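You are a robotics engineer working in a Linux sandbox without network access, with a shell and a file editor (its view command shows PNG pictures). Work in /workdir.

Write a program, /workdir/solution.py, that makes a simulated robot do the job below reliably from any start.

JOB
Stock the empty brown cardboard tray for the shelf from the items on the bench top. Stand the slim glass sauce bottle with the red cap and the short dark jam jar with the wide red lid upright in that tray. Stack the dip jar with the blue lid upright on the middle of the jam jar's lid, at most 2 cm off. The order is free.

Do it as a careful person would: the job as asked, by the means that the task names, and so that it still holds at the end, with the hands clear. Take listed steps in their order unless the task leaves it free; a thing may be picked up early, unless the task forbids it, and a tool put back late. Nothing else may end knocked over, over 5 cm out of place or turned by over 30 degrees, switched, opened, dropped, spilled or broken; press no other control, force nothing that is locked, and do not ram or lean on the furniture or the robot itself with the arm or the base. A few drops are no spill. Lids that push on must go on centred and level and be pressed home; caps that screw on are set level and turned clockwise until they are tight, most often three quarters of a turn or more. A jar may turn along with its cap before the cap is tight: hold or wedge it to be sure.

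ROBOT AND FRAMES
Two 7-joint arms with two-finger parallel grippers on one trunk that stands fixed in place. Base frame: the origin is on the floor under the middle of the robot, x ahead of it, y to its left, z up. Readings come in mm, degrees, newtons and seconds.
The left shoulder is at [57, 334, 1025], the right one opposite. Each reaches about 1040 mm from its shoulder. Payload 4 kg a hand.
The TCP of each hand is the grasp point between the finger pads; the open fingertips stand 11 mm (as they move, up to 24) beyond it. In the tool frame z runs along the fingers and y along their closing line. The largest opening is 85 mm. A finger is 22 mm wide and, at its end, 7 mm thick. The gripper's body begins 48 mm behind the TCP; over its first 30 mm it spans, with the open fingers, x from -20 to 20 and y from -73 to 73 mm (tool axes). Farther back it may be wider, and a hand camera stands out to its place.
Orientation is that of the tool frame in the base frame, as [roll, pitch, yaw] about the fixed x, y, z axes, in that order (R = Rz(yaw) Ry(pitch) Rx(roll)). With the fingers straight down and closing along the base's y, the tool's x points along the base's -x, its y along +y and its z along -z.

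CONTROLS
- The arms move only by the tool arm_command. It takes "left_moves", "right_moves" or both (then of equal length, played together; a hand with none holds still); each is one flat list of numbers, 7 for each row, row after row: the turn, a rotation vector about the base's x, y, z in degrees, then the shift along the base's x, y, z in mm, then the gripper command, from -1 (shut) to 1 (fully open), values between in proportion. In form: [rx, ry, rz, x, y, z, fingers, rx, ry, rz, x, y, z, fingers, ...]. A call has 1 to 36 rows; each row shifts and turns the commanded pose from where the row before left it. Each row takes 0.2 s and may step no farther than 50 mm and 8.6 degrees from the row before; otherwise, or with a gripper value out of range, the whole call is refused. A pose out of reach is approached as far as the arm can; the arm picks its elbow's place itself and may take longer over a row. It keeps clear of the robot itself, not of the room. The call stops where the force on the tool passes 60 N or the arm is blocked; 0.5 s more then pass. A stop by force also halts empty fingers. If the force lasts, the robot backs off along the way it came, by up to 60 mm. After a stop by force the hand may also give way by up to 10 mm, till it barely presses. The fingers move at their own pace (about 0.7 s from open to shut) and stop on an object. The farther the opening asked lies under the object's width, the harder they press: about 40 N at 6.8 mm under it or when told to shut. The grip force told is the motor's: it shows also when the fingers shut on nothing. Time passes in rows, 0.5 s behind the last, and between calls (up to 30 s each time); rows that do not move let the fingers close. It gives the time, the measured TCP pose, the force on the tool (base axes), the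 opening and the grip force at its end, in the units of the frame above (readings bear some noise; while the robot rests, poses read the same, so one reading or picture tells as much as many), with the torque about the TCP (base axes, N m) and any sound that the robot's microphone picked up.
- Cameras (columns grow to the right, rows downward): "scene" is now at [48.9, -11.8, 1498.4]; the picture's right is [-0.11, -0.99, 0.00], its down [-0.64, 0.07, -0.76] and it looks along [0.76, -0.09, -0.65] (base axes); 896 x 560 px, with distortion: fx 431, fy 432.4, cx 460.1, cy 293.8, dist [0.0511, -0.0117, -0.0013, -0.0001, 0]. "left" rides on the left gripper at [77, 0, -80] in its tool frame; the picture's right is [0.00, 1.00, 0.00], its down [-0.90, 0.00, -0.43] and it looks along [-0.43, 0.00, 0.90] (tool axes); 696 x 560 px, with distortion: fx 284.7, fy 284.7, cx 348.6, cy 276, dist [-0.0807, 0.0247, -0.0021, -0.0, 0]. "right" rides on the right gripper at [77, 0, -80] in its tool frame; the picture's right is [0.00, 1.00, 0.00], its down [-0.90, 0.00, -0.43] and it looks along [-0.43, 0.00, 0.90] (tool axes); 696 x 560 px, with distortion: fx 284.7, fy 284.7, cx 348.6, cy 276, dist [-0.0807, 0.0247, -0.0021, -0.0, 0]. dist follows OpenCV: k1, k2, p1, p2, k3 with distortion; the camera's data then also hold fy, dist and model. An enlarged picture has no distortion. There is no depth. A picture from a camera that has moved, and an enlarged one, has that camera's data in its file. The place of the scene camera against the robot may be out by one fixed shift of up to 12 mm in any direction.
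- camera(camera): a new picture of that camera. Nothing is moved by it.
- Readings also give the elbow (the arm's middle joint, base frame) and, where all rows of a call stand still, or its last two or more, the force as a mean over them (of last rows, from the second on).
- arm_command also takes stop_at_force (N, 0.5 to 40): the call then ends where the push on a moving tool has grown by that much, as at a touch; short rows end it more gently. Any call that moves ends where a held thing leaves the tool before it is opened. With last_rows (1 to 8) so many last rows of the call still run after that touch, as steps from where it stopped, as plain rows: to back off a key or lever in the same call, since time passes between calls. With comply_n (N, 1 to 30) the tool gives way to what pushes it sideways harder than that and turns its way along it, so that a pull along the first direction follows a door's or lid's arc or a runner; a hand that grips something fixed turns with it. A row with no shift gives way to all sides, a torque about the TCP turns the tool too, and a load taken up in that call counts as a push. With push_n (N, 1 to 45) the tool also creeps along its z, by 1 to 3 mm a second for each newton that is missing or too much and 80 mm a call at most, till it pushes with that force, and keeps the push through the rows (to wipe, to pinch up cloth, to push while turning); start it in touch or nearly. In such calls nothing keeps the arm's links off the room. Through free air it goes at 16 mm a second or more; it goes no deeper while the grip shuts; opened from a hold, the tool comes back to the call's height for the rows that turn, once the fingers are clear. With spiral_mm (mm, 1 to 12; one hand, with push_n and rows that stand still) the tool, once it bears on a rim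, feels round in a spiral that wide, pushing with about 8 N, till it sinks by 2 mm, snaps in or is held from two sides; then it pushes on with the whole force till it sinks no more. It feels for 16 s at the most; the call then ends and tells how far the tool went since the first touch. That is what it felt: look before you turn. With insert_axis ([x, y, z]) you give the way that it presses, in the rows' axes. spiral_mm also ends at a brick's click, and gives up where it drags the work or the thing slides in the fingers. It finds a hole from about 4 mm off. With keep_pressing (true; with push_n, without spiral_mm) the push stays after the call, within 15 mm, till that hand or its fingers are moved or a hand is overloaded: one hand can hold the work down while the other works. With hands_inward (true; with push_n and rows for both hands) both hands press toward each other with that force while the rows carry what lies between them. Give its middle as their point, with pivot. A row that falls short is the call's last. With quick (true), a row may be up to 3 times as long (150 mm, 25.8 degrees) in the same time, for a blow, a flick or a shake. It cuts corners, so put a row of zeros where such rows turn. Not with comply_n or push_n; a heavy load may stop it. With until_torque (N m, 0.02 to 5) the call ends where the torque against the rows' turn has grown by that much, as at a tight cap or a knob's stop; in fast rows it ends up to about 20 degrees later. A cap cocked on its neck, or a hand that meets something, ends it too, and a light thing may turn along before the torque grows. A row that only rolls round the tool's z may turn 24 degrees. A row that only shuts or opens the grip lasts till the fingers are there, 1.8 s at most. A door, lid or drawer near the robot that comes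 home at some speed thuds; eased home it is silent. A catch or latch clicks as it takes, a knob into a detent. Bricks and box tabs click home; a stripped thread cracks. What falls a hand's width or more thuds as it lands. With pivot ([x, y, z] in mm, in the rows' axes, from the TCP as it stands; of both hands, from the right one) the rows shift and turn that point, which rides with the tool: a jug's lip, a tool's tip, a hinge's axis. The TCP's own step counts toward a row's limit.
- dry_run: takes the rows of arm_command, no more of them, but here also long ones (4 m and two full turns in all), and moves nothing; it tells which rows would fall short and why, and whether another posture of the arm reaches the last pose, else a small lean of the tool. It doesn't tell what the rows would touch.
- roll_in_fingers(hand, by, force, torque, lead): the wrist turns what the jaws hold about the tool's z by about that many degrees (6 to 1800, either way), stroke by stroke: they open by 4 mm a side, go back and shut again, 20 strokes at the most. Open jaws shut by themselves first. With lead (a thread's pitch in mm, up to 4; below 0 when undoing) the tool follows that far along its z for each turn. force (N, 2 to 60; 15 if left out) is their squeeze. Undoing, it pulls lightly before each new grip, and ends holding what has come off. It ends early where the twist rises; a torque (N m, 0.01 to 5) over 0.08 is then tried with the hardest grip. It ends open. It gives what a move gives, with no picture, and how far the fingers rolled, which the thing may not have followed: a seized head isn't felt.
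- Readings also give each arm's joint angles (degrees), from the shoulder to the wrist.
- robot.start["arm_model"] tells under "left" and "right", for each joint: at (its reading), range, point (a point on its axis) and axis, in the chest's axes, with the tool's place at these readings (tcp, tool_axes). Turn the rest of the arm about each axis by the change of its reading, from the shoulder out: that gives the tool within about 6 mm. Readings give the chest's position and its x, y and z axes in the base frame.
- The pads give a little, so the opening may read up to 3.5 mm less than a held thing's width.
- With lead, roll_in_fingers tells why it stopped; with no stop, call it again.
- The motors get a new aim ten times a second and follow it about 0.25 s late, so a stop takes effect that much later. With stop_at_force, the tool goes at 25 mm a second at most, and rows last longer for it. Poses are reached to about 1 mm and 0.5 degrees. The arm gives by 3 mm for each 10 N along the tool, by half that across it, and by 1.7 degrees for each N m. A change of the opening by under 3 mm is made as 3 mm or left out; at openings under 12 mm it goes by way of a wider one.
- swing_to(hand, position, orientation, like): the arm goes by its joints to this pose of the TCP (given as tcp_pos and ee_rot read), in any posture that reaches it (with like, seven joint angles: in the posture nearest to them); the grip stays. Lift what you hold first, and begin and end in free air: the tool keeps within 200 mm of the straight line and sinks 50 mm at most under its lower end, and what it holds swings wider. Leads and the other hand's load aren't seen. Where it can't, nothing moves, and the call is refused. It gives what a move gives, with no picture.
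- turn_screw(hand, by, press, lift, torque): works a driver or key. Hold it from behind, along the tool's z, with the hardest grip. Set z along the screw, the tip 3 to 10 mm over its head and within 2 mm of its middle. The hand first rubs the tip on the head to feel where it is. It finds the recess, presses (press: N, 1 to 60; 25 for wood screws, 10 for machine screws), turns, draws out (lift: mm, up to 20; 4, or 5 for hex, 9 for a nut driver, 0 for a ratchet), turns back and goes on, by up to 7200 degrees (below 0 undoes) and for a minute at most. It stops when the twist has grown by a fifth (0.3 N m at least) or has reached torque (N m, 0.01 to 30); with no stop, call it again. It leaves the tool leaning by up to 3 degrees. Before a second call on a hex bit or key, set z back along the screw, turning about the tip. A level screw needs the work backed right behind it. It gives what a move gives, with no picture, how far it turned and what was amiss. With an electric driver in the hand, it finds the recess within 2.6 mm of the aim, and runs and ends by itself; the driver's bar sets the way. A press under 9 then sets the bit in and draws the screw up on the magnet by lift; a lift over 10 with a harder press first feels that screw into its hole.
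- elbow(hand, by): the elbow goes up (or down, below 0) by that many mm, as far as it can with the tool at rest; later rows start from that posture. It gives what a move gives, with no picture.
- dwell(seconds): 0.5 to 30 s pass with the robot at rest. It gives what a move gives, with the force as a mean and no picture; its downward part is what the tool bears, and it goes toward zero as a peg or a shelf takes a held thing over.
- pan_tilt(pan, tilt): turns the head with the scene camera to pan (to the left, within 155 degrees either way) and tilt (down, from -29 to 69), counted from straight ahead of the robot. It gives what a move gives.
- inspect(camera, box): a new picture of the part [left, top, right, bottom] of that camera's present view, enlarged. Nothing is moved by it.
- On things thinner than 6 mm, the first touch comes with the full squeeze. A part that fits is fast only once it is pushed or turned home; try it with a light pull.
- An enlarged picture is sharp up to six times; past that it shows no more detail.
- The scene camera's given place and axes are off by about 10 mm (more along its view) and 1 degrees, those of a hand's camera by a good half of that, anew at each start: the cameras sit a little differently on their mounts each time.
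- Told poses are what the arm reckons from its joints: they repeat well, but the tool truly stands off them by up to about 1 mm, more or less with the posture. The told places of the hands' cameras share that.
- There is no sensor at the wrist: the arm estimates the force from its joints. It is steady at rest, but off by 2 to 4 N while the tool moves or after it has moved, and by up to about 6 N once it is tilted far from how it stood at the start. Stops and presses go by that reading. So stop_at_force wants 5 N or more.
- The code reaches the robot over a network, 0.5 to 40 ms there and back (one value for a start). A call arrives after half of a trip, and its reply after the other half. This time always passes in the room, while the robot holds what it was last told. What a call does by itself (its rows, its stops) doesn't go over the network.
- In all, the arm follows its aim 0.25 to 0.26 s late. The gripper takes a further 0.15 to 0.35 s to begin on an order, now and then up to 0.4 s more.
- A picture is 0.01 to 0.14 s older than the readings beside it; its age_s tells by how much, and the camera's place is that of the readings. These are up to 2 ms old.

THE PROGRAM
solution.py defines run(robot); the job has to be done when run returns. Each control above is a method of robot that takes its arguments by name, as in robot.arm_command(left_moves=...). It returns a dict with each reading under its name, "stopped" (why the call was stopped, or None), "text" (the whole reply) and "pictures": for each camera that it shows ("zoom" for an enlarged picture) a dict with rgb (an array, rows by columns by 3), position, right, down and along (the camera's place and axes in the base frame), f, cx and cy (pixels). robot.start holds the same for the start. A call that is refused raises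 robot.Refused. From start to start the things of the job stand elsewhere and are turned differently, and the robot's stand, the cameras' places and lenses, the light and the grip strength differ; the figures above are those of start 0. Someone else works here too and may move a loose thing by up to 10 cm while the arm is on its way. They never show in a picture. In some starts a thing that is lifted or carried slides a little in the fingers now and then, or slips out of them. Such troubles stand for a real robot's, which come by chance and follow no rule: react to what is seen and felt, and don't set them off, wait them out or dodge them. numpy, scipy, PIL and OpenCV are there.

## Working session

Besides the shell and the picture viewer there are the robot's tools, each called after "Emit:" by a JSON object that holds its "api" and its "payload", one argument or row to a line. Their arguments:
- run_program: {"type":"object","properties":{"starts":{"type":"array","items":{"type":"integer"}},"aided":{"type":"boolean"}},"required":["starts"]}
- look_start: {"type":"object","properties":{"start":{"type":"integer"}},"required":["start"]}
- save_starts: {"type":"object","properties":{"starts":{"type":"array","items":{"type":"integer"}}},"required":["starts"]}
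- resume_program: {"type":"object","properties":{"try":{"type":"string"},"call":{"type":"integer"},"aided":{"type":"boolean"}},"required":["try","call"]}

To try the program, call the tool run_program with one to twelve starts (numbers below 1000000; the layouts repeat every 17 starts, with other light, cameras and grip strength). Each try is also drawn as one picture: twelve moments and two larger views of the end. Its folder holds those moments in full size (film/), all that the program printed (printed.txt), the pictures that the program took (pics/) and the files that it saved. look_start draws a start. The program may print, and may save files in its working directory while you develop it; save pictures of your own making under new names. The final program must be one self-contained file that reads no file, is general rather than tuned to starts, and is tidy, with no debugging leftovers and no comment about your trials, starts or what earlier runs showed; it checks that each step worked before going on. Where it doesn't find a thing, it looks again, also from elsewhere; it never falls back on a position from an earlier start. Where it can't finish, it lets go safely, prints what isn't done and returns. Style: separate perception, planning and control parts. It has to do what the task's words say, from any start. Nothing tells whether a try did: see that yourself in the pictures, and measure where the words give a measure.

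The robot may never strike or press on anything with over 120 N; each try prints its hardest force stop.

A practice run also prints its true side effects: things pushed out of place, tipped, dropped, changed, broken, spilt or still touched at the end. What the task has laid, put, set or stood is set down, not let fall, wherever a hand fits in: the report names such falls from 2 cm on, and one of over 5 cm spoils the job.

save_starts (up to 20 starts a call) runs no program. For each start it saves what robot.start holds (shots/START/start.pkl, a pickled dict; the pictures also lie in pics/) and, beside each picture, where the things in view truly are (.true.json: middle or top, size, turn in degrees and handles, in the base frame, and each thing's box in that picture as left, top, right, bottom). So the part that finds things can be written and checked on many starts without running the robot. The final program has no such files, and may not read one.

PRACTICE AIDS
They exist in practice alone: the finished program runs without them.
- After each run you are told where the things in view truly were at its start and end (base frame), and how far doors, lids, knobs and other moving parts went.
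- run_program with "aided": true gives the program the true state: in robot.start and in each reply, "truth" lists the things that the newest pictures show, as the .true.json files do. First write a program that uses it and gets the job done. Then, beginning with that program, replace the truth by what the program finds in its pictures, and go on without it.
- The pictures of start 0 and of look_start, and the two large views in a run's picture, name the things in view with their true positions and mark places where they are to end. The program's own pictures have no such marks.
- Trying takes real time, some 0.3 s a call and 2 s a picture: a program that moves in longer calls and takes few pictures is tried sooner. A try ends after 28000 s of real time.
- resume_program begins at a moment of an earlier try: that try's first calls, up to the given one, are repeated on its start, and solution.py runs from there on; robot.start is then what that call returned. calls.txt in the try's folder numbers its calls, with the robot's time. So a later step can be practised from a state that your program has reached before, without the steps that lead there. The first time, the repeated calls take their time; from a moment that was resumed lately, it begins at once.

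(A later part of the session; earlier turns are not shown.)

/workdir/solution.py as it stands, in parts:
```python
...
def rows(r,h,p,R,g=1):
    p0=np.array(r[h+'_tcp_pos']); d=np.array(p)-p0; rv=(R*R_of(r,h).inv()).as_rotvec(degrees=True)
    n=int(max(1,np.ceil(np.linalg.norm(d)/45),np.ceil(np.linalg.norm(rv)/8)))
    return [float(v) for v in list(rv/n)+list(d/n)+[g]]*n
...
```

Emit:
{"api": "run_program", "payload": {
  "starts": [0],
  "aided": true
}}

```text
start 0: the program ran to its end; ended at 20 s after 11 calls; force stops 0; side effects: none; picture: runs/003_start0/film.png
truly, at the start (base frame, mm): red chilli sauce bottle middle [553.0, -138.0, 857.0], turned 137.0 degrees; delivery tray top [602.0, 68.0, 764.0], turned -85.0 degrees; small jam jar middle [654.0, 337.0, 809.0], turned 147.0 degrees; mint dip jar middle [713.0, -261.0, 810.0], turned 117.0 degrees; small jam lid middle [654.0, 337.0, 855.0], turned 147.0 degrees; red chilli sauce cap middle [553.0, -138.0, 948.0], turned 137.0 degrees; cardboard delivery tray middle [602.0, 68.0, 782.0], turned -85.0 degrees
truly, at the end (base frame, mm): red chilli sauce bottle middle [553.0, -138.0, 857.0], turned 137.0 degrees; delivery tray top [602.0, 68.0, 764.0], turned -85.0 degrees; small jam jar middle [654.0, 337.0, 809.0], turned 147.0 degrees; mint dip jar middle [713.0, -261.0, 810.0], turned 117.0 degrees; small jam lid middle [654.0, 337.0, 855.0], turned 147.0 degrees; mint dip lid middle [713.0, -261.0, 854.0], turned 117.0 degrees; red chilli sauce cap middle [553.0, -138.0, 948.0], turned 137.0 degrees; microfibre cloth middle [829.0, -399.0, 773.0], its own corners [[839.0, -330.0, 763.0], [908.0, -427.0, 774.0], [835.0, -513.0, 778.0], [715.0, -352.0, 763.0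]], 56% lying open; sponge middle [820.0, -170.0, 776.0]; right stock cupboard door middle [557.0, -282.0, 440.0], turned to 0.0 degrees (shut 0.0, open 108.0); tasting dish middle [820.0, -50.0, 775.0], turned -90.0 degrees; paper cup middle [940.0, -150.0, 816.0], turned -90.0 degrees
truly, parts that move: right stock cupboard door turns from 0 (shut) to 108 (open) degrees: 0 at the start, 0 to 0 on the way, 0 at the end
7.0 left None [480.2, 400.4, 1080.1] [-179.9, -25.0, -0.2] [-22.0, -0.5, -8.0, 106.2, -7.6, 50.2, 17.7] [54.1, 333.1, 1446.0]
13.9 right None [480.4, -399.9, 1080.5] [180.0, -25.0, 0.0] [1.4, -1.1, 15.0, 106.7, -7.1, 50.2, 17.1] [53.9, -336.0, 1445.9]
15.0 dict_keys([])
17.3 right None [560.0, -400.0, 999.4] [-179.7, -45.1, 19.9] [-29.7, 13.9, -3.7, 119.6, -70.0, 32.3, 103.5] [145.1, -384.0, 1432.9]
20.0 right None [559.2, -380.7, 850.2] [179.8, -74.9, 90.2] [-42.4, 72.2, -15.7, 66.5, -42.4, 93.3, 139.7] [352.0, -604.1, 1155.2]
```

```bash
cd /workdir/runs/003_start0/pics; ls *.png; python3 - <<'E'
import cv2,numpy as np,json,glob
z=sorted(glob.glob('*zoom.png'))[0]; c=json.load(open(z[:-3]+'json'))
im=cv2.imread(z)
# rectify to the vertical plane through the bottle axis
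P=np.array(c['position']); B=np.array([553,-138.]); d=B-P[:2]; d/=np.linalg.norm(d); u=np.array([d[1],-d[0],0])
s=4; U,Z=np.meshgrid(np.arange(-50*s,50*s)/s,970-np.arange(0,220*s)/s)
X=np.array([*B,0])+U[...,None]*u+Z[...,None]*np.array([0,0,1.])-P
x=c['f']*(X@c['right'])/(X@c['along'])+c['cx']; y=c['f']*(X@c['down'])/(X@c['along'])+c['cy']
r=cv2.remap(im,x.astype('f4'),y.astype('f4'),1)
for zz in range(760,970,20):
    cv2.line(r,(0,(970-zz)*s),(60,(970-zz)*s),(0,255,255)); cv2.putText(r,str(zz),(0,(970-zz)*s),0,.5,(0,255,255))
sc=cv2.imread(sorted(glob.glob('*scene.png'))[1]); sc=np.pad(sc,((0,880-560),(0,0),(0,0)))
cv2.imwrite('/tmp/a.png',np.hstack([r,sc]))
E
```

```text
000_left.png
000_right.png
000_scene.png
006_scene.png
007_left.png
008_right.png
011_right.png
012_zoom.png
013_zoom.png
```

View /tmp/a.png

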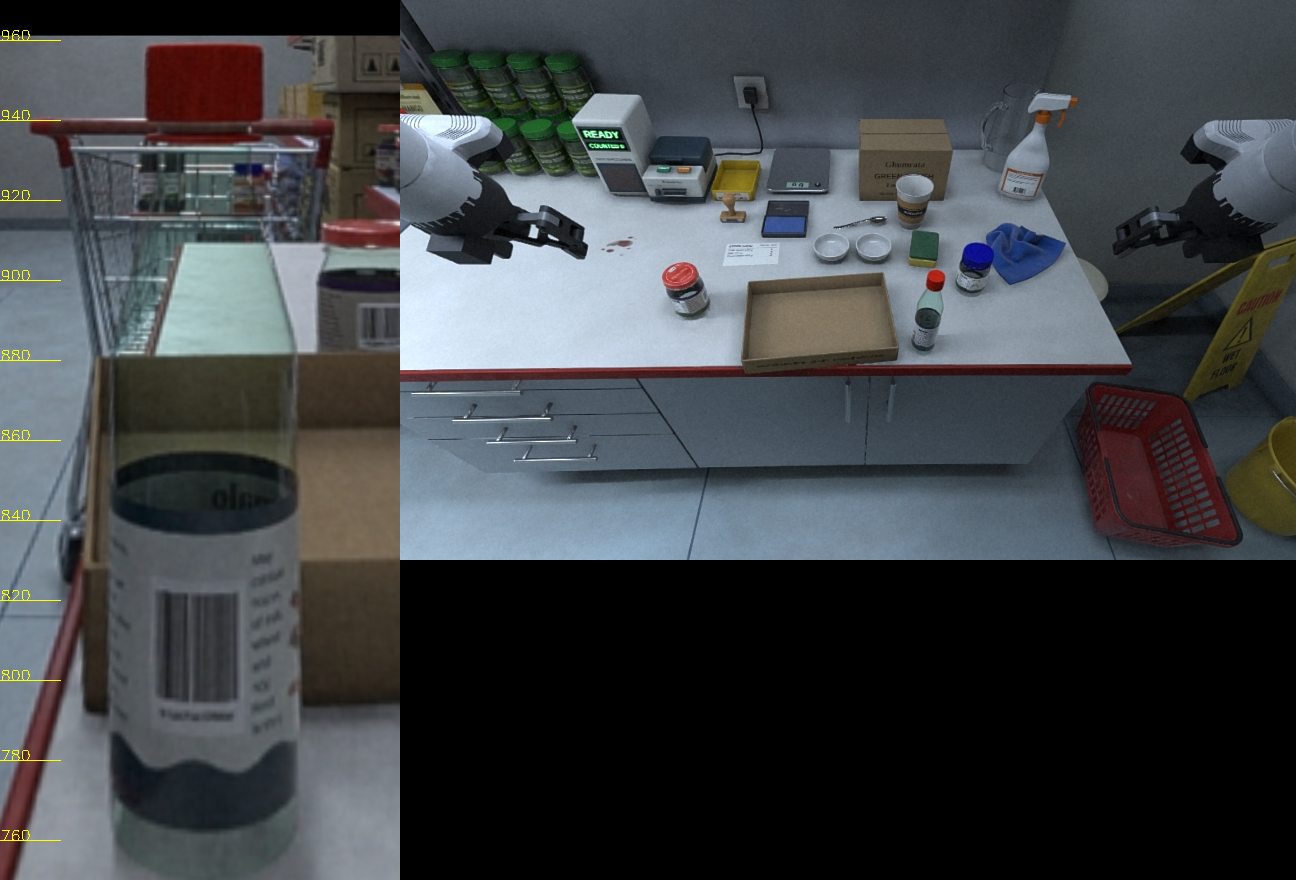

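```bash
mkdir -p /workdir/dev; cd /workdir/dev; cat > aided0.py <<'E'
import numpy as np, pickle
from dataclasses import dataclass
from scipy.spatial.transform import Rotation as Rot
BENCH=760.
@dataclass(frozen=True)
class Product:
    name:str; radius:float; height:float; depth:float; width:float; tname:str
JAM=Product('jam',35.5,101,27,71,'small jam jar'); DIP=Product('dip',32,103,27,64,'mint dip jar'); BOT=Product('bottle',23.5,197,10,29,'red chilli sauce bottle')
SH={'left':np.array([57,334,1025.]),'right':np.array([57,-334,1025.])}
SPH=np.array([[0,48,0,16],[0,-48,0,16],[0,52,-45,24],[0,-52,-45,24],[0,42,-78,28],[0,-42,-78,28],[0,0,-80,32],[0,0,-120,45],[0,0,-170,50],[0,0,-230,50],[0,0,-310,55],[77,0,-85,25],[55,25,-165,30],[55,-25,-165,30.]])
def ori(az,lean): return Rot.from_euler('ZYX',[az,-lean,180],degrees=True)
def radial(h,p): return np.degrees(np.arctan2(p[1]-SH[h][1],p[0]-SH[h][0]))
def margin(h,p,R):
    d=np.linalg.norm(p-R.apply([0,0,309.5])-SH[h]); return min(d-265,720-d)
def clear(p,R,obs,held=None):
    c=p+R.apply(SPH[:,:3]); m=100
    for x,y,r,top in obs:
        m=min(m,(np.hypot(np.maximum(0,np.hypot(c[:,0]-x,c[:,1]-y)-r),np.maximum(0,c[:,2]-top))-SPH[:,3]).min())
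        if held: m=min(m,max(np.hypot(p[0]-x,p[1]-y)-r-held.radius,p[2]+held.depth-held.height-top))
    return m
def best(h,p,lean,obs):
    o=[]
    for dh in range(-75,76,15):
        az=radial(h,p)+dh; R=ori(az,lean)
        m=min(margin(h,p,R),margin(h,np.array([p[0],p[1],1030]),R)); c=clear(p,R,obs)
        o.append((abs(dh)*.4+abs(lean-30)*.5+max(0,30-m)+max(0,35-c)*3+1000*(m<0)+1000*(c<5),az))
    return min(o)
def route(h,a,az0,b,az1,lean,obs,held):
    o=[]
    mid=(a+b)/2
    for dx in range(-160,161,20):
      for t in (.25,.5,.75):
        v=a+(b-a)*t+[dx,0,0]; cl=100
        for s in np.linspace(0,1,21):
            p=a+(v-a)*s/t if s<t else v+(b-v)*(s-t)/(1-t)
            R=ori(az0+(az1-az0)*s,lean); cl=min(cl,clear(p,R,obs,held),margin(h,p,R)+30)
        o.append((np.linalg.norm(v-a)+np.linalg.norm(b-v)+10*max(0,35-cl),cl,dx,t))
    _,cl,dx,t=min(o); print('  route',round(cl),dx,t)
    return [(a+(b-a)*t+[dx,0,0],ori(az0+(az1-az0)*t,lean)),(b,ori(az1,lean))]
class W: pass
def run(robot):
    S=W(); S.r=robot.start; T={}; log=[]
    def note(r,tag):
        for t in r.get('truth',[]):
            if 'centre' in t and t['name'] in (JAM.tname,DIP.tname,BOT.tname) or t['name']=='delivery tray':
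                n=t['name']; c=t.get('centre',t.get('top')); old=T.get(n); T[n]=t
                oc=old.get('centre',old.get('top')) if old else None
                if old and np.linalg.norm(np.subtract(c,oc))>1.5 and not (S.held and S.held.tname==n): print('   MOVED',tag,n,oc,'->',c,'tilt',t.get('tilt'),'yaw',t['yaw'])
    S.held=None; note(S.r,'start')
    def pos(h): return np.array(S.r[h+'_tcp_pos'])
    def rot(h): return Rot.from_euler('xyz',S.r[h+'_ee_rot'],degrees=True)
    def go(h,way,g,step=45,tag='',**kw):
        p,R=pos(h),rot(h); rows=[]
        for q,Q in way:
            d=np.array(q)-p; rv=(Q*R.inv()).as_rotvec(degrees=True)
            n=int(max(1,np.ceil(np.linalg.norm(d)/step),np.ceil(np.linalg.norm(rv)/8)))
            rows+=[[float(v) for v in (*(rv/n),*(d/n),g)]]*n; p,R=np.array(q),Q
        for i in range(0,len(rows),36):
            S.r=robot.arm_command(**{h+'_moves':sum(rows[i:i+36],[])},**kw); note(S.r,tag)
            if S.r['stopped']: break
        r=S.r; ex=[l for l in r['text'].split('\n') if not l.startswith(('time','left_','right_','chest','head','left joints','right joints'))]
        s=f"{r['time']:5.1f} {tag:8s}{h[0]} {r[h+'_tcp_pos']} w{r[h+'_gripper_width']} g{r[h+'_grip_force']} F{r[h+'_ft_force']} T{r[h+'_wrist_torque']} j{np.round(r[h+'_joint angles']).astype(int).tolist()}"
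        if S.held: t=T[S.held.tname]; s+=f" rel{np.round(np.array(t['centre'])-pos(h),1).tolist()} tilt{t['tilt']}"
        print(s,r['stopped'] or '',ex or '')
        return not r['stopped']
    def look(*cams,tag=''):
        for c in cams:
            q=robot.camera(camera=c); note(q,'look'); log.append(dict(tag=tag,cam=c,pic=q['pictures'][c],truth=dict(T),r={k:v for k,v in S.r.items() if k not in('pictures','truth','arm_model')},held=S.held and S.held.name))
    HOME={'left':[480,400,1080],'right':[480,-400,1080]}
    for h in HOME:
        S.r=robot.swing_to(hand=h,position=HOME[h],orientation=list(ori(0,25).as_euler('xyz',degrees=True)),like=[0,15,0,105,0,25,0]); note(S.r,'swing')
    S.r=robot.pan_tilt(pan=0,tilt=48)
    look('scene','left','right',tag='survey')
    def xy(p): return np.array(T[p.tname]['centre'][:2])
    def spot(p):
        t=T['delivery tray']; c=np.array(t['top'][:2]); a=np.radians(t['yaw']); e=[np.array([np.cos(a),np.sin(a)]),np.array([-np.sin(a),np.cos(a)])]; hs=[142,97]
        i=int(abs(e[1][0])>abs(e[0][0])); u=e[i]*np.sign(e[i][0]); v=e[1-i]*np.sign(e[1-i][1]); hu,hv=hs[i],hs[1-i]
        if p is BOT: return np.array([*(c+u*(hu-52)-v*(hv-52)),764])
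        if p is JAM: return np.array([*(c+v*min(55,hv-60)),764])
        return np.array([*xy(JAM),865])
    for p,h in ((BOT,'right'),(JAM,'left'),(DIP,'right')):
      for attempt in range(3):
        print('==',p.name,T[p.tname]['centre'],T[p.tname]['tilt'])
        if T[p.tname]['tilt']>20: break
        def obs(skip=()): return [(*xy(q),q.radius,T[q.tname]['foot_top_z'][1]+3) for q in (JAM,DIP,BOT) if q is not p and q not in skip]
        up=np.array([0,0,1.]); gz=p.height-p.depth
        for k in range(4):
            a=np.array([*xy(p),T[p.tname]['foot_top_z'][0]+gz]); b=spot(p)+up*gz
            lean=min(range(20,66,5),key=lambda l:best(h,a,l,obs())[0]+best(h,b,l,obs([JAM] if p is DIP else []))[0]); az=best(h,a,lean,obs())[1]; R=ori(az,lean)
            print('  plan lean',lean,'az',round(az))
            go(h,[(np.r_[pos(h)[:2],max(1030,pos(h)[2])],rot(h)),(np.r_[a[:2],1030],R)],1,tag='over'); look(h,tag='over')
            go(h,[(a+up*(p.depth+40),R)],1,tag='hover'); look(h,tag='hover')
            if np.linalg.norm(xy(p)-a[:2])>3: continue
            for roll in (-60,60,0):
                go(h,[(a+up*(p.depth+90),R*Rot.from_euler('z',roll,degrees=True))],1,tag='roll') if p is not DIP else 0
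                if p is not DIP: look(h,tag='roll')
            go(h,[(a,R)],1,step=5,tag='down',stop_at_force=10); look(h,tag='down')
            if np.linalg.norm(xy(p)-a[:2])<3: break
        S.held=p
        go(h,[(a,R)],-1,tag='close')
        cz=max(b[2]+30,BENCH+45+28+gz); a2=np.r_[a[:2],cz]
        ok=go(h,[(a2,R)],-1,step=20,tag='lift')
        if ok:
            look(h,tag='lifted')
            for k in range(3):
                b=spot(p)+up*gz; az1=best(h,b,lean,obs([JAM] if p is DIP else []))[1]; R1=ori(az1,lean)
                pre=np.r_[b[:2]-(70*np.array([np.cos(np.radians(az1)),np.sin(np.radians(az1))]) if p is DIP else 0),cz]
                ok=go(h,route(h,pos(h),az,pre,az1,lean,obs(),p),-1,step=25,tag='carry'); az=az1
                if not ok: break
                look(h,'scene',tag='pre')
                if np.linalg.norm(spot(p)[:2]-b[:2])<3: break
        if ok and p is DIP: ok=go(h,[(np.r_[b[:2],cz],R1)],-1,step=25,tag='above'); look(h,'scene',tag='above')
        if ok: ok=go(h,[(b+up*20,R1)],-1,step=5,tag='lower',stop_at_force=8)
        if ok: go(h,[(b-up*10,R1)],-1,step=2,tag='touch',stop_at_force=6)
        go(h,[(pos(h),rot(h))],1,tag='open'); S.held=None
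        go(h,[(pos(h)+up*70,rot(h))],1,step=20,tag='leave'); look(h,tag='left')
        go(h,[(np.r_[pos(h)[:2],1040],rot(h)),(HOME[h],ori(0,25))],1,tag='home')
        look('scene',h,tag='survey')
        if np.linalg.norm(xy(p)-spot(p)[:2])<15 and T[p.tname]['tilt']<5: break
    pickle.dump(log,open('log.pkl','wb'))
E
cp aided0.py ../solution.py
```

```text
(no output)
```

Emit:
{"api": "run_program", "payload": {
  "starts": [0],
  "aided": true
}}

```text
start 0: the program ran to its end; ended at 114 s after 81 calls; force stops 0; side effects: none; picture: runs/004_start0/film.png
truly, at the start (base frame, mm): red chilli sauce bottle middle [553.0, -138.0, 857.0], turned 137.0 degrees; delivery tray top [602.0, 68.0, 764.0], turned -85.0 degrees; small jam jar middle [654.0, 337.0, 809.0], turned 147.0 degrees; mint dip jar middle [713.0, -261.0, 810.0], turned 117.0 degrees; small jam lid middle [654.0, 337.0, 855.0], turned 147.0 degrees; red chilli sauce cap middle [553.0, -138.0, 948.0], turned 137.0 degrees; cardboard delivery tray middle [602.0, 68.0, 782.0], turned -85.0 degrees
truly, at the end (base frame, mm): red chilli sauce bottle middle [655.0, -19.0, 861.0], turned 144.0 degrees; delivery tray top [602.0, 68.0, 764.0], turned -85.0 degrees; small jam jar middle [597.0, 122.0, 813.0], turned 125.0 degrees; mint dip jar middle [597.0, 121.0, 915.0], turned 151.0 degrees; small jam lid middle [597.0, 122.0, 859.0], turned 125.0 degrees; mint dip lid middle [597.0, 121.0, 960.0], turned 151.0 degrees; red chilli sauce cap middle [655.0, -19.0, 952.0], turned 144.0 degrees
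truly, parts that move: relish carton front flap turns from 0 (shut) to 150 (open) degrees: -0 at the start, -0 to -0 on the way, -0 at the end; clear key slides from 0 (shut) to 3 (open) mm: -0 at the start, -0 to -0 on the way, -0 at the end; power switch slides from 0 (shut) to 10 (open) mm: 10 at the start, 10 to 10 on the way, 10 at the end; print key slides from 0 (shut) to 3 (open) mm: -0 at the start, -0 to -0 on the way, -0 at the end; left stock cupboard door turns from 0 (shut) to 108 (open) degrees: 0 at the start, 0 to 0 on the way, 0 at the end; spray bottle trigger turns from 0 (shut) to 20 (open) degrees: -0 at the start, -0 to -0 on the way, -0 at the end
 now lies on the row's line, as far along as the tool got"]
 80.9 open    l [596.7, 122.1, 838.3] w85.1 g0.0 F[-0.4, -0.2, -0.6] T[0.18, -0.07, 0.16] j[20, 36, -2, 110, 14, 4, -14] rel[0.3, -0.1, -25.3] tilt0  
 82.4 leave   l [596.8, 122.2, 908.8] w85.1 g0.1 F[-0.5, -0.4, -1.1] T[0.09, -0.16, 0.08] j[16, 28, -8, 106, 13, 16, -12]  
 85.7 home    l [479.8, 399.1, 1078.7] w85.1 g0.0 F[-1.1, -0.6, -0.8] T[0.11, -0.19, 0.17] j[-15, -1, -1, 107, -8, 50, 17]  
== dip [713.0, -261.0, 810.0] 0
  plan lean 30 az 6
 88.1 over    r [712.7, -260.5, 1028.9] w85.1 g0.2 F[-1.0, 0.8, 0.5] T[-0.04, 0.07, 0.08] j[9, 29, 5, 79, -4, 43, 4]  
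 89.3 hover   r [713.2, -261.4, 905.3] w85.1 g0.1 F[-1.2, 1.0, 0.4] T[0.01, -0.2, 0.14] j[8, 36, 3, 91, -6, 23, 5]  
 93.4 down    r [712.5, -261.8, 835.1] w85.1 g0.2 F[-0.3, 0.7, 1.3] T[-0.19, 0.23, 0.16] j[7, 43, 2, 94, -6, 13, 6]  
 95.0 close   r [713.3, -261.6, 837.6] w62.8 g39.3 F[-0.4, 0.8, 2.6] T[-0.33, 0.0, 0.02] j[7, 43, 2, 94, -6, 13, 6] rel[-1.3, -0.4, -27.6] tilt0  
 97.1 lift    r [713.0, -260.6, 970.5] w62.8 g39.8 F[-0.6, 0.3, -1.3] T[-0.08, -0.2, 0.19] j[9, 32, 4, 85, -4, 34, 4] rel[-1.0, -0.4, -27.5] tilt1  
  route 30 -40 0.75
101.2 carry   r [543.1, 77.5, 970.2] w62.8 g39.0 F[-0.4, 1.8, -1.5] T[-0.29, -0.11, 0.03] j[37, 29, -4, 90, 4, 30, -3] rel[-1.1, -0.5, -27.2] tilt0  
102.5 above   r [596.7, 121.8, 970.3] w62.8 g39.0 F[-0.8, 0.7, -0.5] T[-0.15, 0.1, 0.17] j[39, 38, -2, 75, 2, 37, -1] rel[-0.7, -0.8, -27.3] tilt0  
103.5 lower   r [597.1, 121.5, 961.8] w62.8 g38.9 F[-1.2, 0.9, 0.4] T[-0.18, -0.05, 0.02] j[39, 38, -2, 75, 2, 37, -1] rel[-0.1, -0.5, -27.8] tilt0  
106.9 touch   r [597.5, 121.7, 942.9] w62.8 g39.3 F[-0.8, 2.1, 2.4] T[-0.5, -0.1, -0.06] j[39, 39, -2, 77, 2, 34, -1] rel[-0.5, -0.7, -27.9] tilt0 stopped in row 14 (right hand): the force on the tool changed by as much as was asked; the commanded pose now lies on the row's line, as far along as the tool got ["stopped in row 14 (right hand): the force on the tool changed by as much as was asked; the commanded pose now lies on the row's line, as far along as the tool got"]
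108.2 open    r [597.7, 121.7, 942.9] w85.1 g0.1 F[-0.7, 2.4, 1.8] T[-0.54, -0.09, -0.05] j[39, 39, -2, 77, 2, 34, -1] rel[-0.7, -0.7, -27.9] tilt0  
109.6 leave   r [596.7, 121.8, 1013.1] w85.1 g0.0 F[0.2, 0.4, -0.4] T[0.01, 0.02, 0.09] j[39, 36, -2, 70, 2, 44, -1]  
113.5 home    r [481.5, -399.7, 1079.0] w85.1 g0.0 F[-0.7, 0.7, -1.9] T[-0.07, -0.06, 0.2] j[5, -1, 18, 107, -7, 50, 17]
```

```bash
cd /workdir; grep -v '^ *route' runs/004_start0/printed.txt | cut -c1-175 | sed -n '1,16p'; ls runs/004_start0; sed -i "s/^BENCH=760./BENCH=760.\nimport builtins\ndef print(*a): builtins.print(*a,file=open('log.txt','a'))/" dev/aided0.py; cp dev/aided0.py solution.py
```

```text
== bottle [553.0, -138.0, 857.0] 0
  plan lean 30 az 22
 17.5 over    r [552.6, -138.2, 1029.2] w85.1 g0.0 F[-0.9, 0.3, 0.0] T[-0.12, 0.07, 0.11] j[21, 13, 0, 104, 0, 34, 1]  
 18.2 hover   r [553.2, -137.9, 997.2] w85.1 g0.1 F[-1.6, 0.3, -1.5] T[-0.08, -0.29, 0.22] j[20, 15, 0, 107, 0, 28, 1]  
 20.4 roll    r [552.9, -138.3, 1047.1] w85.1 g0.2 F[0.1, -0.4, 0.3] T[0.11, 0.02, 0.07] j[9, 12, -15, 101, 6, 37, 56]  
 24.2 roll    r [552.6, -138.0, 1046.7] w85.1 g0.0 F[-0.4, 1.0, -0.5] T[-0.17, -0.17, -0.04] j[27, 11, 8, 102, -4, 37, -56]  
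 26.4 roll    r [553.6, -137.9, 1046.8] w85.1 g0.1 F[0.1, 1.2, -0.5] T[-0.24, 0.0, -0.01] j[18, 12, -4, 101, 1, 37, 0]  
 30.9 down    r [552.9, -137.9, 946.4] w85.1 g0.1 F[-0.3, 2.4, 1.2] T[-0.37, 0.22, 0.21] j[19, 19, -3, 112, 3, 19, -2]  
 32.5 close   r [553.5, -137.9, 948.1] w28.8 g39.7 F[-0.1, 1.8, 0.8] T[-0.09, 0.06, 0.09] j[19, 19, -3, 112, 2, 19, -2] rel[-0.5, -0.1, -91.1] tilt0  
 33.8 lift    r [552.8, -138.4, 1020.2] w28.8 g39.9 F[-0.3, 2.1, -3.6] T[-0.07, -0.06, -0.03] j[17, 13, -4, 104, 1, 32, 0] rel[-0.8, -0.6, -91.2] tilt0  
 35.8 carry   r [654.4, -17.2, 1018.8] w28.8 g39.6 F[-1.5, 1.2, -2.2] T[-0.14, -0.14, 0.0] j[26, 31, -3, 77, 3, 42, -2] rel[-0.4, -1.8, -90.8] tilt0  
 38.4 lower   r [654.7, -18.0, 971.2] w28.8 g39.8 F[0.2, 1.6, -1.7] T[-0.18, 0.09, 0.08] j[26, 34, -3, 82, 3, 35, -2] rel[-0.7, -1.0, -91.2] tilt0  
 41.7 touch   r [654.6, -18.5, 951.9] w28.8 g39.5 F[-0.2, 0.9, 0.2] T[-0.2, 0.07, 0.01] j[25, 35, -3, 84, 3, 32, -2] rel[0.4, -0.5, -90.9] tilt0 stopped in row 14 (right hand)
 43.0 open    r [654.5, -18.3, 951.8] w85.1 g0.0 F[-0.3, 1.0, 0.1] T[-0.22, 0.08, -0.03] j[25, 35, -3, 84, 3, 32, -2] rel[0.5, -0.7, -90.8] tilt0  
 44.5 leave   r [654.6, -18.5, 1021.7] w85.1 g0.0 F[0.7, 0.3, -0.9] T[-0.03, -0.06, -0.04] j[25, 31, -4, 77, 3, 42, -2]  
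 48.0 home    r [480.7, -398.7, 1080.5] w85.1 g0.2 F[-0.2, 2.3, -1.6] T[-0.55, -0.04, -0.03] j[-3, -1, 10, 107, -8, 50, 17]  
calls.txt
film
film.png
log.pkl
pics
printed.txt
solution.py
```

Emit:
{"api": "run_program", "payload": {
  "starts": [1,2,3,4,5,6,7,8,9,10,11,12],
  "aided": true
}}

```text
start 1: the program ran to its end; ended at 115 s after 81 calls; force stops 0; side effects: none; picture: runs/005_start1/film.png
truly, at the start (base frame, mm): red chilli sauce bottle middle [769.0, -216.0, 857.0], turned -73.0 degrees; delivery tray top [709.0, 64.0, 764.0], turned -89.0 degrees; small jam jar middle [683.0, 387.0, 809.0], turned -162.0 degrees; mint dip jar middle [629.0, -320.0, 810.0], turned 105.0 degrees; small jam lid middle [683.0, 387.0, 855.0], turned -162.0 degrees
truly, at the end (base frame, mm): red chilli sauce bottle middle [756.0, -24.0, 861.0], turned -58.0 degrees; delivery tray top [709.0, 64.0, 764.0], turned -89.0 degrees; small jam jar middle [709.0, 119.0, 813.0], turned 175.0 degrees; mint dip jar middle [710.0, 119.0, 915.0], turned 138.0 degrees; small jam lid middle [709.0, 119.0, 859.0], turned 175.0 degrees; mint dip lid middle [710.0, 119.0, 960.0], turned 138.0 degrees
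truly, parts that move: relish carton front flap turns from 0 (shut) to 150 (open) degrees: -0 at the start, -0 to -0 on the way, -0 at the end; spray bottle trigger turns from 0 (shut) to 20 (open) degrees: -0 at the start, -0 to -0 on the way, -0 at the end; relish carton right flap turns from 0 (shut) to 150 (open) degrees: -0 at the start, -0 to -0 on the way, -0 at the end; power switch slides from 0 (shut) to 10 (open) mm: 10 at the start, 10 to 10 on the way, 10 at the end; clear key slides from 0 (shut) to 3 (open) mm: -0 at the start, -0 to -0 on the way, -0 at the end; print key slides from 0 (shut) to 3 (open) mm: -0 at the start, -0 to -0 on the way, -0 at the end; left stock cupboard door turns from 0 (shut) to 108 (open) degrees: 0 at the start, 0 to 0 on the way, 0 at the end; right stock cupboard door turns from 0 (shut) to 108 (open) degrees: 0 at the start, 0 to 0 on the way, 0 at the end

start 2: the program ran to its end; ended at 114 s after 81 calls; force stops 0; side effects: none; picture: runs/005_start2/film.png
truly, at the start (base frame, mm): red chilli sauce bottle middle [706.0, -438.0, 857.0], turned 64.0 degrees; delivery tray top [659.0, 111.0, 764.0], turned 0.0 degrees; small jam jar middle [705.0, 325.0, 809.0], turned -15.0 degrees; mint dip jar middle [590.0, -270.0, 810.0], turned -33.0 degrees; small jam lid middle [705.0, 325.0, 855.0], turned -15.0 degrees; red chilli sauce cap middle [706.0, -438.0, 948.0], turned 64.0 degrees
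truly, at the end (base frame, mm): red chilli sauce bottle middle [749.0, 65.0, 861.0], turned 103.0 degrees; delivery tray top [659.0, 111.0, 764.0], turned 0.0 degrees; small jam jar middle [659.0, 147.0, 813.0], turned -31.0 degrees; mint dip jar middle [660.0, 147.0, 915.0], turned -2.0 degrees; small jam lid middle [659.0, 147.0, 859.0], turned -31.0 degrees; mint dip lid middle [660.0, 147.0, 960.0], turned -2.0 degrees; red chilli sauce cap middle [749.0, 65.0, 952.0], turned 103.0 degrees
truly, parts that move: spray bottle trigger turns from 0 (shut) to 20 (open) degrees: -0 at the start, -0 to -0 on the way, -0 at the end; clear key slides from 0 (shut) to 3 (open) mm: -0 at the start, -0 to -0 on the way, -0 at the end; power switch slides from 0 (shut) to 10 (open) mm: 10 at the start, 10 to 10 on the way, 10 at the end; print key slides from 0 (shut) to 3 (open) mm: -0 at the start, -0 to -0 on the way, -0 at the end; left stock cupboard door turns from 0 (shut) to 108 (open) degrees: 0 at the start, 0 to 0 on the way, 0 at the end; right stock cupboard door turns from 0 (shut) to 108 (open) degrees: 0 at the start, 0 to 0 on the way, 0 at the end

start 3: the program ran to its end; ended at 112 s after 81 calls; force stops 0; side effects: none; picture: runs/005_start3/film.png
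truly, at the start (base frame, mm): red chilli sauce bottle middle [644.0, -180.0, 857.0], turned -133.0 degrees; delivery tray top [617.0, 86.0, 764.0], turned -81.0 degrees; small jam jar middle [682.0, 328.0, 809.0], turned 75.0 degrees; mint dip jar middle [659.0, -284.0, 810.0], turned -96.0 degrees; small jam lid middle [682.0, 328.0, 855.0], turned 75.0 degrees; red chilli sauce cap middle [644.0, -180.0, 948.0], turned -133.0 degrees; mint dip lid middle [659.0, -284.0, 854.0], turned -96.0 degrees; cardboard delivery tray middle [617.0, 86.0, 782.0], turned -81.0 degrees
truly, at the end (base frame, mm): red chilli sauce bottle middle [674.0, 6.0, 861.0], turned -119.0 degrees; delivery tray top [617.0, 86.0, 764.0], turned -81.0 degrees; small jam jar middle [608.0, 140.0, 813.0], turned 56.0 degrees; mint dip jar middle [607.0, 140.0, 915.0], turned -60.0 degrees; small jam lid middle [608.0, 140.0, 859.0], turned 56.0 degrees; mint dip lid middle [607.0, 140.0, 960.0], turned -60.0 degrees
truly, parts that move: relish carton front flap turns from 0 (shut) to 150 (open) degrees: -0 at the start, -0 to -0 on the way, -0 at the end; clear key slides from 0 (shut) to 3 (open) mm: -0 at the start, -0 to -0 on the way, -0 at the end; print key slides from 0 (shut) to 3 (open) mm: -0 at the start, -0 to -0 on the way, -0 at the end; power switch slides from 0 (shut) to 10 (open) mm: 10 at the start, 10 to 10 on the way, 10 at the end; left stock cupboard door turns from 0 (shut) to 108 (open) degrees: 0 at the start, 0 to 0 on the way, 0 at the end; spray bottle trigger turns from 0 (shut) to 20 (open) degrees: -0 at the start, -0 to -0 on the way, -0 at the end; right stock cupboard door turns from 0 (shut) to 108 (open) degrees: 0 at the start, 0 to 0 on the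 way, 0 at the end

start 4: the program ran to its end; ended at 109 s after 81 calls; force stops 0; side effects: none; picture: runs/005_start4/film.png
truly, at the start (base frame, mm): red chilli sauce bottle middle [737.0, -319.0, 857.0], turned 44.0 degrees; delivery tray top [666.0, -39.0, 764.0], turned -86.0 degrees; small jam jar middle [623.0, 329.0, 809.0], turned -169.0 degrees; mint dip jar middle [635.0, -385.0, 810.0], turned -91.0 degrees; small jam lid middle [623.0, 329.0, 855.0], turned -169.0 degrees
truly, at the end (base frame, mm): red chilli sauce bottle middle [719.0, -125.0, 861.0], turned 61.0 degrees; delivery tray top [666.0, -39.0, 764.0], turned -86.0 degrees; small jam jar middle [670.0, 14.0, 813.0], turned 167.0 degrees; mint dip jar middle [670.0, 14.0, 915.0], turned -56.0 degrees; small jam lid middle [670.0, 14.0, 859.0], turned 167.0 degrees; red chilli sauce cap middle [719.0, -125.0, 952.0], turned 61.0 degrees; mint dip lid middle [670.0, 14.0, 960.0], turned -56.0 degrees
truly, parts that move: relish carton front flap turns from 0 (shut) to 150 (open) degrees: -0 at the start, -0 to -0 on the way, -0 at the end; spray bottle trigger turns from 0 (shut) to 20 (open) degrees: -0 at the start, -0 to -0 on the way, -0 at the end; left stock cupboard door turns from 0 (shut) to 108 (open) degrees: 0 at the start, 0 to 0 on the way, 0 at the end; right stock cupboard door turns from 0 (shut) to 108 (open) degrees: 0 at the start, 0 to 0 on the way, 0 at the end

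start 5: the program ran to its end; ended at 113 s after 81 calls; force stops 0; side effects: none; picture: runs/005_start5/film.png
truly, at the start (base frame, mm): red chilli sauce bottle middle [767.0, -257.0, 857.0], turned -149.0 degrees; delivery tray top [620.0, -17.0, 764.0], turned -84.0 degrees; small jam jar middle [705.0, 344.0, 809.0], turned -110.0 degrees; mint dip jar middle [635.0, -371.0, 810.0], turned 30.0 degrees; small jam lid middle [705.0, 344.0, 855.0], turned -110.0 degrees; mint dip lid middle [635.0, -371.0, 854.0], turned 30.0 degrees; red chilli sauce cap middle [767.0, -257.0, 948.0], turned -149.0 degrees; cardboard delivery tray middle [620.0, -17.0, 782.0], turned -84.0 degrees
truly, at the end (base frame, mm): red chilli sauce bottle middle [675.0, -105.0, 861.0], turned -134.0 degrees; delivery tray top [620.0, -17.0, 764.0], turned -84.0 degrees; small jam jar middle [613.0, 37.0, 813.0], turned -134.0 degrees; mint dip jar middle [613.0, 38.0, 915.0], turned 68.0 degrees; small jam lid middle [613.0, 37.0, 859.0], turned -134.0 degrees; red chilli sauce cap middle [675.0, -105.0, 952.0], turned -134.0 degrees; mint dip lid middle [613.0, 38.0, 960.0], turned 68.0 degrees
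truly, parts that move: relish carton front flap turns from 0 (shut) to 150 (open) degrees: -0 at the start, -0 to -0 on the way, -0 at the end; spray bottle trigger turns from 0 (shut) to 20 (open) degrees: -0 at the start, -0 to -0 on the way, -0 at the end; relish carton right flap turns from 0 (shut) to 150 (open) degrees: -0 at the start, -0 to -0 on the way, -0 at the end; clear key slides from 0 (shut) to 3 (open) mm: -0 at the start, -0 to -0 on the way, -0 at the end; print key slides from 0 (shut) to 3 (open) mm: -0 at the start, -0 to -0 on the way, -0 at the end; power switch slides from 0 (shut) to 10 (open) mm: 10 at the start, 10 to 10 on the way, 10 at the end; right stock cupboard door turns from 0 (shut) to 108 (open) degrees: 0 at the start, 0 to 0 on the way, 0 at the end

start 6: the program ran to its end; ended at 112 s after 81 calls; force stops 0; side effects: none; picture: runs/005_start6/film.png
truly, at the start (base frame, mm): red chilli sauce bottle middle [585.0, -401.0, 857.0], turned 88.0 degrees; delivery tray top [604.0, -31.0, 764.0], turned 1.0 degrees; small jam jar middle [661.0, 156.0, 809.0], turned 148.0 degrees; mint dip jar middle [532.0, -283.0, 810.0], turned 9.0 degrees; small jam lid middle [661.0, 156.0, 855.0], turned 148.0 degrees; red chilli sauce cap middle [585.0, -401.0, 948.0], turned 88.0 degrees; mint dip lid middle [532.0, -283.0, 854.0], turned 9.0 degrees; cardboard delivery tray middle [604.0, -31.0, 782.0], turned 1.0 degrees
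truly, at the end (base frame, mm): red chilli sauce bottle middle [696.0, -74.0, 861.0], turned 117.0 degrees; delivery tray top [604.0, -31.0, 764.0], turned 1.0 degrees; small jam jar middle [604.0, 5.0, 813.0], turned 134.0 degrees; mint dip jar middle [604.0, 5.0, 915.0], turned 35.0 degrees; small jam lid middle [604.0, 5.0, 859.0], turned 134.0 degrees; red chilli sauce cap middle [696.0, -74.0, 952.0], turned 117.0 degrees; mint dip lid middle [604.0, 5.0, 960.0], turned 35.0 degrees
truly, parts that move: relish carton front flap turns from 0 (shut) to 150 (open) degrees: -0 at the start, -0 to -0 on the way, -0 at the end; left stock cupboard door turns from 0 (shut) to 108 (open) degrees: 0 at the start, 0 to 0 on the way, 0 at the end; right stock cupboard door turns from 0 (shut) to 108 (open) degrees: 0 at the start, 0 to 0 on the way, 0 at the end

start 7: the program ran to its end; ended at 119 s after 81 calls; force stops 0; side effects: none; picture: runs/005_start7/film.png
truly, at the start (base frame, mm): red chilli sauce bottle middle [665.0, -438.0, 857.0], turned 147.0 degrees; delivery tray top [750.0, 0.0, 764.0], turned -90.0 degrees; small jam jar middle [801.0, 236.0, 809.0], turned 178.0 degrees; mint dip jar middle [758.0, -460.0, 810.0], turned -91.0 degrees; small jam lid middle [801.0, 236.0, 855.0], turned 178.0 degrees; red chilli sauce cap middle [665.0, -438.0, 948.0], turned 147.0 degrees; mint dip lid middle [758.0, -460.0, 854.0], turned -91.0 degrees
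truly, at the end (base frame, mm): red chilli sauce bottle middle [794.0, -89.0, 861.0], turned 176.0 degrees; delivery tray top [750.0, 0.0, 764.0], turned -90.0 degrees; small jam jar middle [751.0, 55.0, 813.0], turned 165.0 degrees; mint dip jar middle [751.0, 55.0, 915.0], turned -52.0 degrees; small jam lid middle [751.0, 55.0, 859.0], turned 165.0 degrees
truly, parts that move: relish carton front flap turns from 0 (shut) to 150 (open) degrees: -0 at the start, -0 to -0 on the way, -0 at the end; clear key slides from 0 (shut) to 3 (open) mm: -0 at the start, -0 to -0 on the way, -0 at the end; print key slides from 0 (shut) to 3 (open) mm: -0 at the start, -0 to -0 on the way, -0 at the end; power switch slides from 0 (shut) to 10 (open) mm: 10 at the start, 10 to 10 on the way, 10 at the end; spray bottle trigger turns from 0 (shut) to 20 (open) degrees: -0 at the start, -0 to -0 on the way, -0 at the end; right stock cupboard door turns from 0 (shut) to 108 (open) degrees: 0 at the start, 0 to 0 on the way, 0 at the end

start 8: the program ran to its end; ended at 112 s after 81 calls; force stops 0; side effects: none; picture: runs/005_start8/film.png
truly, at the start (base frame, mm): red chilli sauce bottle middle [652.0, -248.0, 857.0], turned 105.0 degrees; delivery tray top [697.0, -45.0, 764.0], turned -100.0 degrees; small jam jar middle [703.0, 173.0, 809.0], turned 92.0 degrees; mint dip jar middle [690.0, -455.0, 810.0], turned -98.0 degrees; small jam lid middle [703.0, 173.0, 855.0], turned 92.0 degrees; red chilli sauce cap middle [652.0, -248.0, 948.0], turned 105.0 degrees; cardboard delivery tray middle [697.0, -45.0, 782.0], turned -100.0 degrees
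truly, at the end (base frame, mm): red chilli sauce bottle middle [725.0, -142.0, 861.0], turned 113.0 degrees; delivery tray top [697.0, -45.0, 764.0], turned -100.0 degrees; small jam jar middle [707.0, 9.0, 813.0], turned 80.0 degrees; mint dip jar middle [707.0, 8.0, 915.0], turned -57.0 degrees; small jam lid middle [707.0, 9.0, 859.0], turned 80.0 degrees; red chilli sauce cap middle [725.0, -142.0, 952.0], turned 113.0 degrees
truly, parts that move: left stock cupboard door turns from 0 (shut) to 108 (open) degrees: 0 at the start, 0 to 0 on the way, 0 at the end; right stock cupboard door turns from 0 (shut) to 108 (open) degrees: 0 at the start, 0 to 0 on the way, 0 at the end

start 9: the program ran to its end; ended at 111 s after 81 calls; force stops 0; side effects: none; picture: runs/005_start9/film.png
truly, at the start (base frame, mm): red chilli sauce bottle middle [578.0, -374.0, 857.0], turned -71.0 degrees; delivery tray top [700.0, 0.0, 764.0], turned -90.0 degrees; small jam jar middle [738.0, 212.0, 809.0], turned 97.0 degrees; mint dip jar middle [611.0, -457.0, 810.0], turned 179.0 degrees; small jam lid middle [738.0, 212.0, 855.0], turned 97.0 degrees; red chilli sauce cap middle [578.0, -374.0, 948.0], turned -71.0 degrees; mint dip lid middle [611.0, -457.0, 854.0], turned 179.0 degrees; cardboard delivery tray middle [700.0, 0.0, 782.0], turned -90.0 degrees
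truly, at the end (base frame, mm): red chilli sauce bottle middle [745.0, -89.0, 861.0], turned -46.0 degrees; delivery tray top [700.0, 0.0, 764.0], turned -90.0 degrees; small jam jar middle [699.0, 55.0, 813.0], turned 84.0 degrees; mint dip jar middle [699.0, 55.0, 915.0], turned -137.0 degrees; small jam lid middle [699.0, 55.0, 859.0], turned 84.0 degrees; mint dip lid middle [699.0, 55.0, 960.0], turned -137.0 degrees; red chilli sauce cap middle [745.0, -89.0, 952.0], turned -46.0 degrees
truly, parts that move: relish carton front flap turns from 0 (shut) to 150 (open) degrees: -0 at the start, -0 to -0 on the way, -0 at the end; clear key slides from 0 (shut) to 3 (open) mm: -0 at the start, -0 to -0 on the way, -0 at the end; power switch slides from 0 (shut) to 10 (open) mm: 10 at the start, 10 to 10 on the way, 10 at the end; print key slides from 0 (shut) to 3 (open) mm: -0 at the start, -0 to -0 on the way, -0 at the end; right stock cupboard door turns from 0 (shut) to 108 (open) degrees: 0 at the start, 0 to 0 on the way, 0 at the end

start 10: the program ran to its end; ended at 116 s after 81 calls; force stops 0; side effects: none; picture: runs/005_start10/film.png
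truly, at the start (base frame, mm): red chilli sauce bottle middle [664.0, -401.0, 857.0], turned -157.0 degrees; delivery tray top [750.0, 50.0, 764.0], turned -90.0 degrees; small jam jar middle [766.0, 267.0, 809.0], turned 114.0 degrees; mint dip jar middle [749.0, -327.0, 810.0], turned -8.0 degrees; small jam lid middle [766.0, 267.0, 855.0], turned 114.0 degrees; red chilli sauce cap middle [664.0, -401.0, 948.0], turned -157.0 degrees
truly, at the end (base frame, mm): red chilli sauce bottle middle [796.0, -40.0, 861.0], turned -129.0 degrees; delivery tray top [750.0, 50.0, 764.0], turned -90.0 degrees; small jam jar middle [750.0, 106.0, 813.0], turned 101.0 degrees; mint dip jar middle [749.0, 107.0, 915.0], turned 24.0 degrees; small jam lid middle [750.0, 106.0, 859.0], turned 101.0 degrees; mint dip lid middle [749.0, 107.0, 960.0], turned 24.0 degrees
truly, parts that move: relish carton front flap turns from 0 (shut) to 150 (open) degrees: -0 at the start, -0 to -0 on the way, -0 at the end; clear key slides from 0 (shut) to 3 (open) mm: -0 at the start, -0 to -0 on the way, -0 at the end; power switch slides from 0 (shut) to 10 (open) mm: 10 at the start, 10 to 10 on the way, 10 at the end; print key slides from 0 (shut) to 3 (open) mm: -0 at the start, -0 to -0 on the way, -0 at the end; left stock cupboard door turns from 0 (shut) to 108 (open) degrees: 0 at the start, 0 to 0 on the way, 0 at the end; spray bottle trigger turns from 0 (shut) to 20 (open) degrees: -0 at the start, -0 to -0 on the way, -0 at the end; right stock cupboard door turns from 0 (shut) to 108 (open) degrees: 0 at the start, 0 to 0 on the way, 0 at the end

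start 11: the program ran to its end; ended at 110 s after 81 calls; force stops 0; side effects: none; picture: runs/005_start11/film.png
truly, at the start (base frame, mm): red chilli sauce bottle middle [839.0, -276.0, 857.0], turned 146.0 degrees; delivery tray top [613.0, 40.0, 764.0], turned 93.0 degrees; small jam jar middle [713.0, 253.0, 809.0], turned 11.0 degrees; mint dip jar middle [648.0, -350.0, 810.0], turned 14.0 degrees; small jam lid middle [713.0, 253.0, 855.0], turned 11.0 degrees; mint dip lid middle [648.0, -350.0, 854.0], turned 14.0 degrees; cardboard delivery tray middle [613.0, 40.0, 782.0], turned 93.0 degrees
truly, at the end (base frame, mm): red chilli sauce bottle middle [662.0, -47.0, 861.0], turned 167.0 degrees; delivery tray top [613.0, 40.0, 764.0], turned 93.0 degrees; small jam jar middle [611.0, 96.0, 813.0], turned -6.0 degrees; mint dip jar middle [611.0, 95.0, 915.0], turned 53.0 degrees; small jam lid middle [611.0, 96.0, 859.0], turned -6.0 degrees; mint dip lid middle [611.0, 95.0, 960.0], turned 53.0 degrees; red chilli sauce cap middle [662.0, -47.0, 952.0], turned 167.0 degrees
truly, parts that move: relish carton front flap turns from 0 (shut) to 150 (open) degrees: -0 at the start, -0 to -0 on the way, -0 at the end; spray bottle trigger turns from 0 (shut) to 20 (open) degrees: -0 at the start, -0 to -0 on the way, -0 at the end; relish carton back flap turns from 0 (shut) to 150 (open) degrees: -0 at the start, -0 to -0 on the way, -0 at the end; relish carton right flap turns from 0 (shut) to 150 (open) degrees: -0 at the start, -0 to -0 on the way, -0 at the end; clear key slides from 0 (shut) to 3 (open) mm: -0 at the start, -0 to -0 on the way, -0 at the end; print key slides from 0 (shut) to 3 (open) mm: -0 at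 the start, -0 to -0 on the way, -0 at the end; power switch slides from 0 (shut) to 10 (open) mm: 10 at the start, 10 to 10 on the way, 10 at the end; right stock cupboard door turns from 0 (shut) to 108 (open) degrees: 0 at the start, 0 to 0 on the way, 0 at the end

start 12: the program ran to its end; ended at 110 s after 81 calls; force stops 0; side effects: none; picture: runs/005_start12/film.png
truly, at the start (base frame, mm): red chilli sauce bottle middle [666.0, -315.0, 857.0], turned 79.0 degrees; delivery tray top [588.0, 39.0, 764.0], turned 96.0 degrees; small jam jar middle [565.0, 269.0, 809.0], turned 66.0 degrees; mint dip jar middle [599.0, -407.0, 810.0], turned 18.0 degrees; small jam lid middle [565.0, 269.0, 855.0], turned 66.0 degrees; red chilli sauce cap middle [666.0, -315.0, 948.0], turned 79.0 degrees; mint dip lid middle [599.0, -407.0, 854.0], turned 18.0 degrees; cardboard delivery tray middle [588.0, 39.0, 782.0], turned 96.0 degrees
truly, at the end (base frame, mm): red chilli sauce bottle middle [643.0, -45.0, 861.0], turned 104.0 degrees; delivery tray top [588.0, 39.0, 764.0], turned 96.0 degrees; small jam jar middle [582.0, 93.0, 813.0], turned 50.0 degrees; mint dip jar middle [583.0, 92.0, 915.0], turned 61.0 degrees; small jam lid middle [582.0, 93.0, 859.0], turned 50.0 degrees; mint dip lid middle [583.0, 92.0, 960.0], turned 61.0 degrees; red chilli sauce cap middle [643.0, -45.0, 952.0], turned 104.0 degrees
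truly, parts that move: spray bottle trigger turns from 0 (shut) to 20 (open) degrees: -0 at the start, -0 to -0 on the way, -0 at the end; relish carton front flap turns from 0 (shut) to 150 (open) degrees: -0 at the start, -0 to -0 on the way, -0 at the end; left stock cupboard door turns from 0 (shut) to 108 (open) degrees: 0 at the start, 0 to 0 on the way, 0 at the end; right stock cupboard door turns from 0 (shut) to 108 (open) degrees: 0 at the start, 0 to 0 on the way, 0 at the end
```

```bash
cd /workdir; grep -H MOVED runs/005_*/log.txt | head -20; for d in runs/005_*; do echo $d $(grep -c stopped $d/log.txt) $(grep 'plan lean' $d/log.txt | awk '{print $3"/"$5}') $(grep -E ' (lift|carry|lower) ' $d/log.txt | grep -o 'rel.*tilt[0-9]*' | sed -E 's/rel\[[^,]*,[^,]*, //; s/\] tilt/\//'); done; grep -h -E 'reach|sound|blocked' runs/005_*/log.txt | cut -c1-300| head; du -sh runs; df -h /workdir | tail -1
```

```text
runs/005_start1 3 30/9 30/5 35/1 -90.1/0 -90.6/0 -90.6/0 -24.1/0 -24.6/1 -24.1/0 -26.5/0 -26.2/0 -26.6/0
runs/005_start10 3 35/-6 30/-5 35/1 -90.0/0 -90.4/0 -89.8/0 -25.5/1 -25.4/1 -26.2/1 -26.1/1 -26.7/0 -26.0/0
runs/005_start11 3 30/4 30/-7 30/-2 -90.8/0 -90.6/1 -91.4/0 -25.9/1 -25.7/0 -25.3/0 -26.7/1 -27.1/0 -26.8/0
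runs/005_start12 3 30/2 30/-7 30/-8 -89.7/1 -89.7/0 -90.5/0 -25.9/0 -26.0/0 -26.5/2 -25.7/1 -26.4/0 -26.1/0
runs/005_start2 3 35/-9 30/-1 30/7 -89.8/1 -90.3/0 -90.5/1 -24.9/0 -25.2/0 -25.2/0 -27.0/1 -26.8/0 -26.8/1
runs/005_start3 3 30/15 30/-1 30/5 -89.8/0 -90.0/1 -90.3/0 -25.3/0 -24.5/0 -25.3/0 -26.4/0 -26.3/1 -26.3/0
runs/005_start4 3 30/1 30/-1 30/-5 -90.6/0 -90.2/0 -91.0/0 -27.1/2 -28.7/6 -28.6/6 -26.0/0 -26.7/0 -26.0/0
runs/005_start5 3 30/6 30/1 30/-4 -90.7/1 -89.9/0 -90.3/0 -25.5/0 -26.9/1 -26.4/1 -26.3/0 -26.2/0 -26.2/0
runs/005_start6 3 30/-7 30/-16 30/6 -90.3/0 -91.0/1 -91.2/0 -25.3/0 -25.1/1 -24.5/1 -26.6/0 -27.0/0 -26.5/0
runs/005_start7 3 30/-10 30/-8 35/-10 -90.2/0 -90.3/0 -89.9/0 -25.0/1 -24.4/0 -24.8/0 -26.6/0 -26.1/1 -26.1/0
runs/005_start8 3 30/8 30/-14 30/-11 -90.7/0 -90.4/0 -90.0/0 -24.9/1 -25.5/0 -24.9/0 -27.3/0 -27.1/1 -27.4/0
runs/005_start9 3 30/-4 30/-10 30/-13 -90.0/1 -90.5/1 -90.8/0 -25.4/0 -25.0/0 -24.8/0 -26.6/0 -26.2/0 -26.1/0
939M	runs
/dev/vda        252G  2.4G   79G   3% /
```

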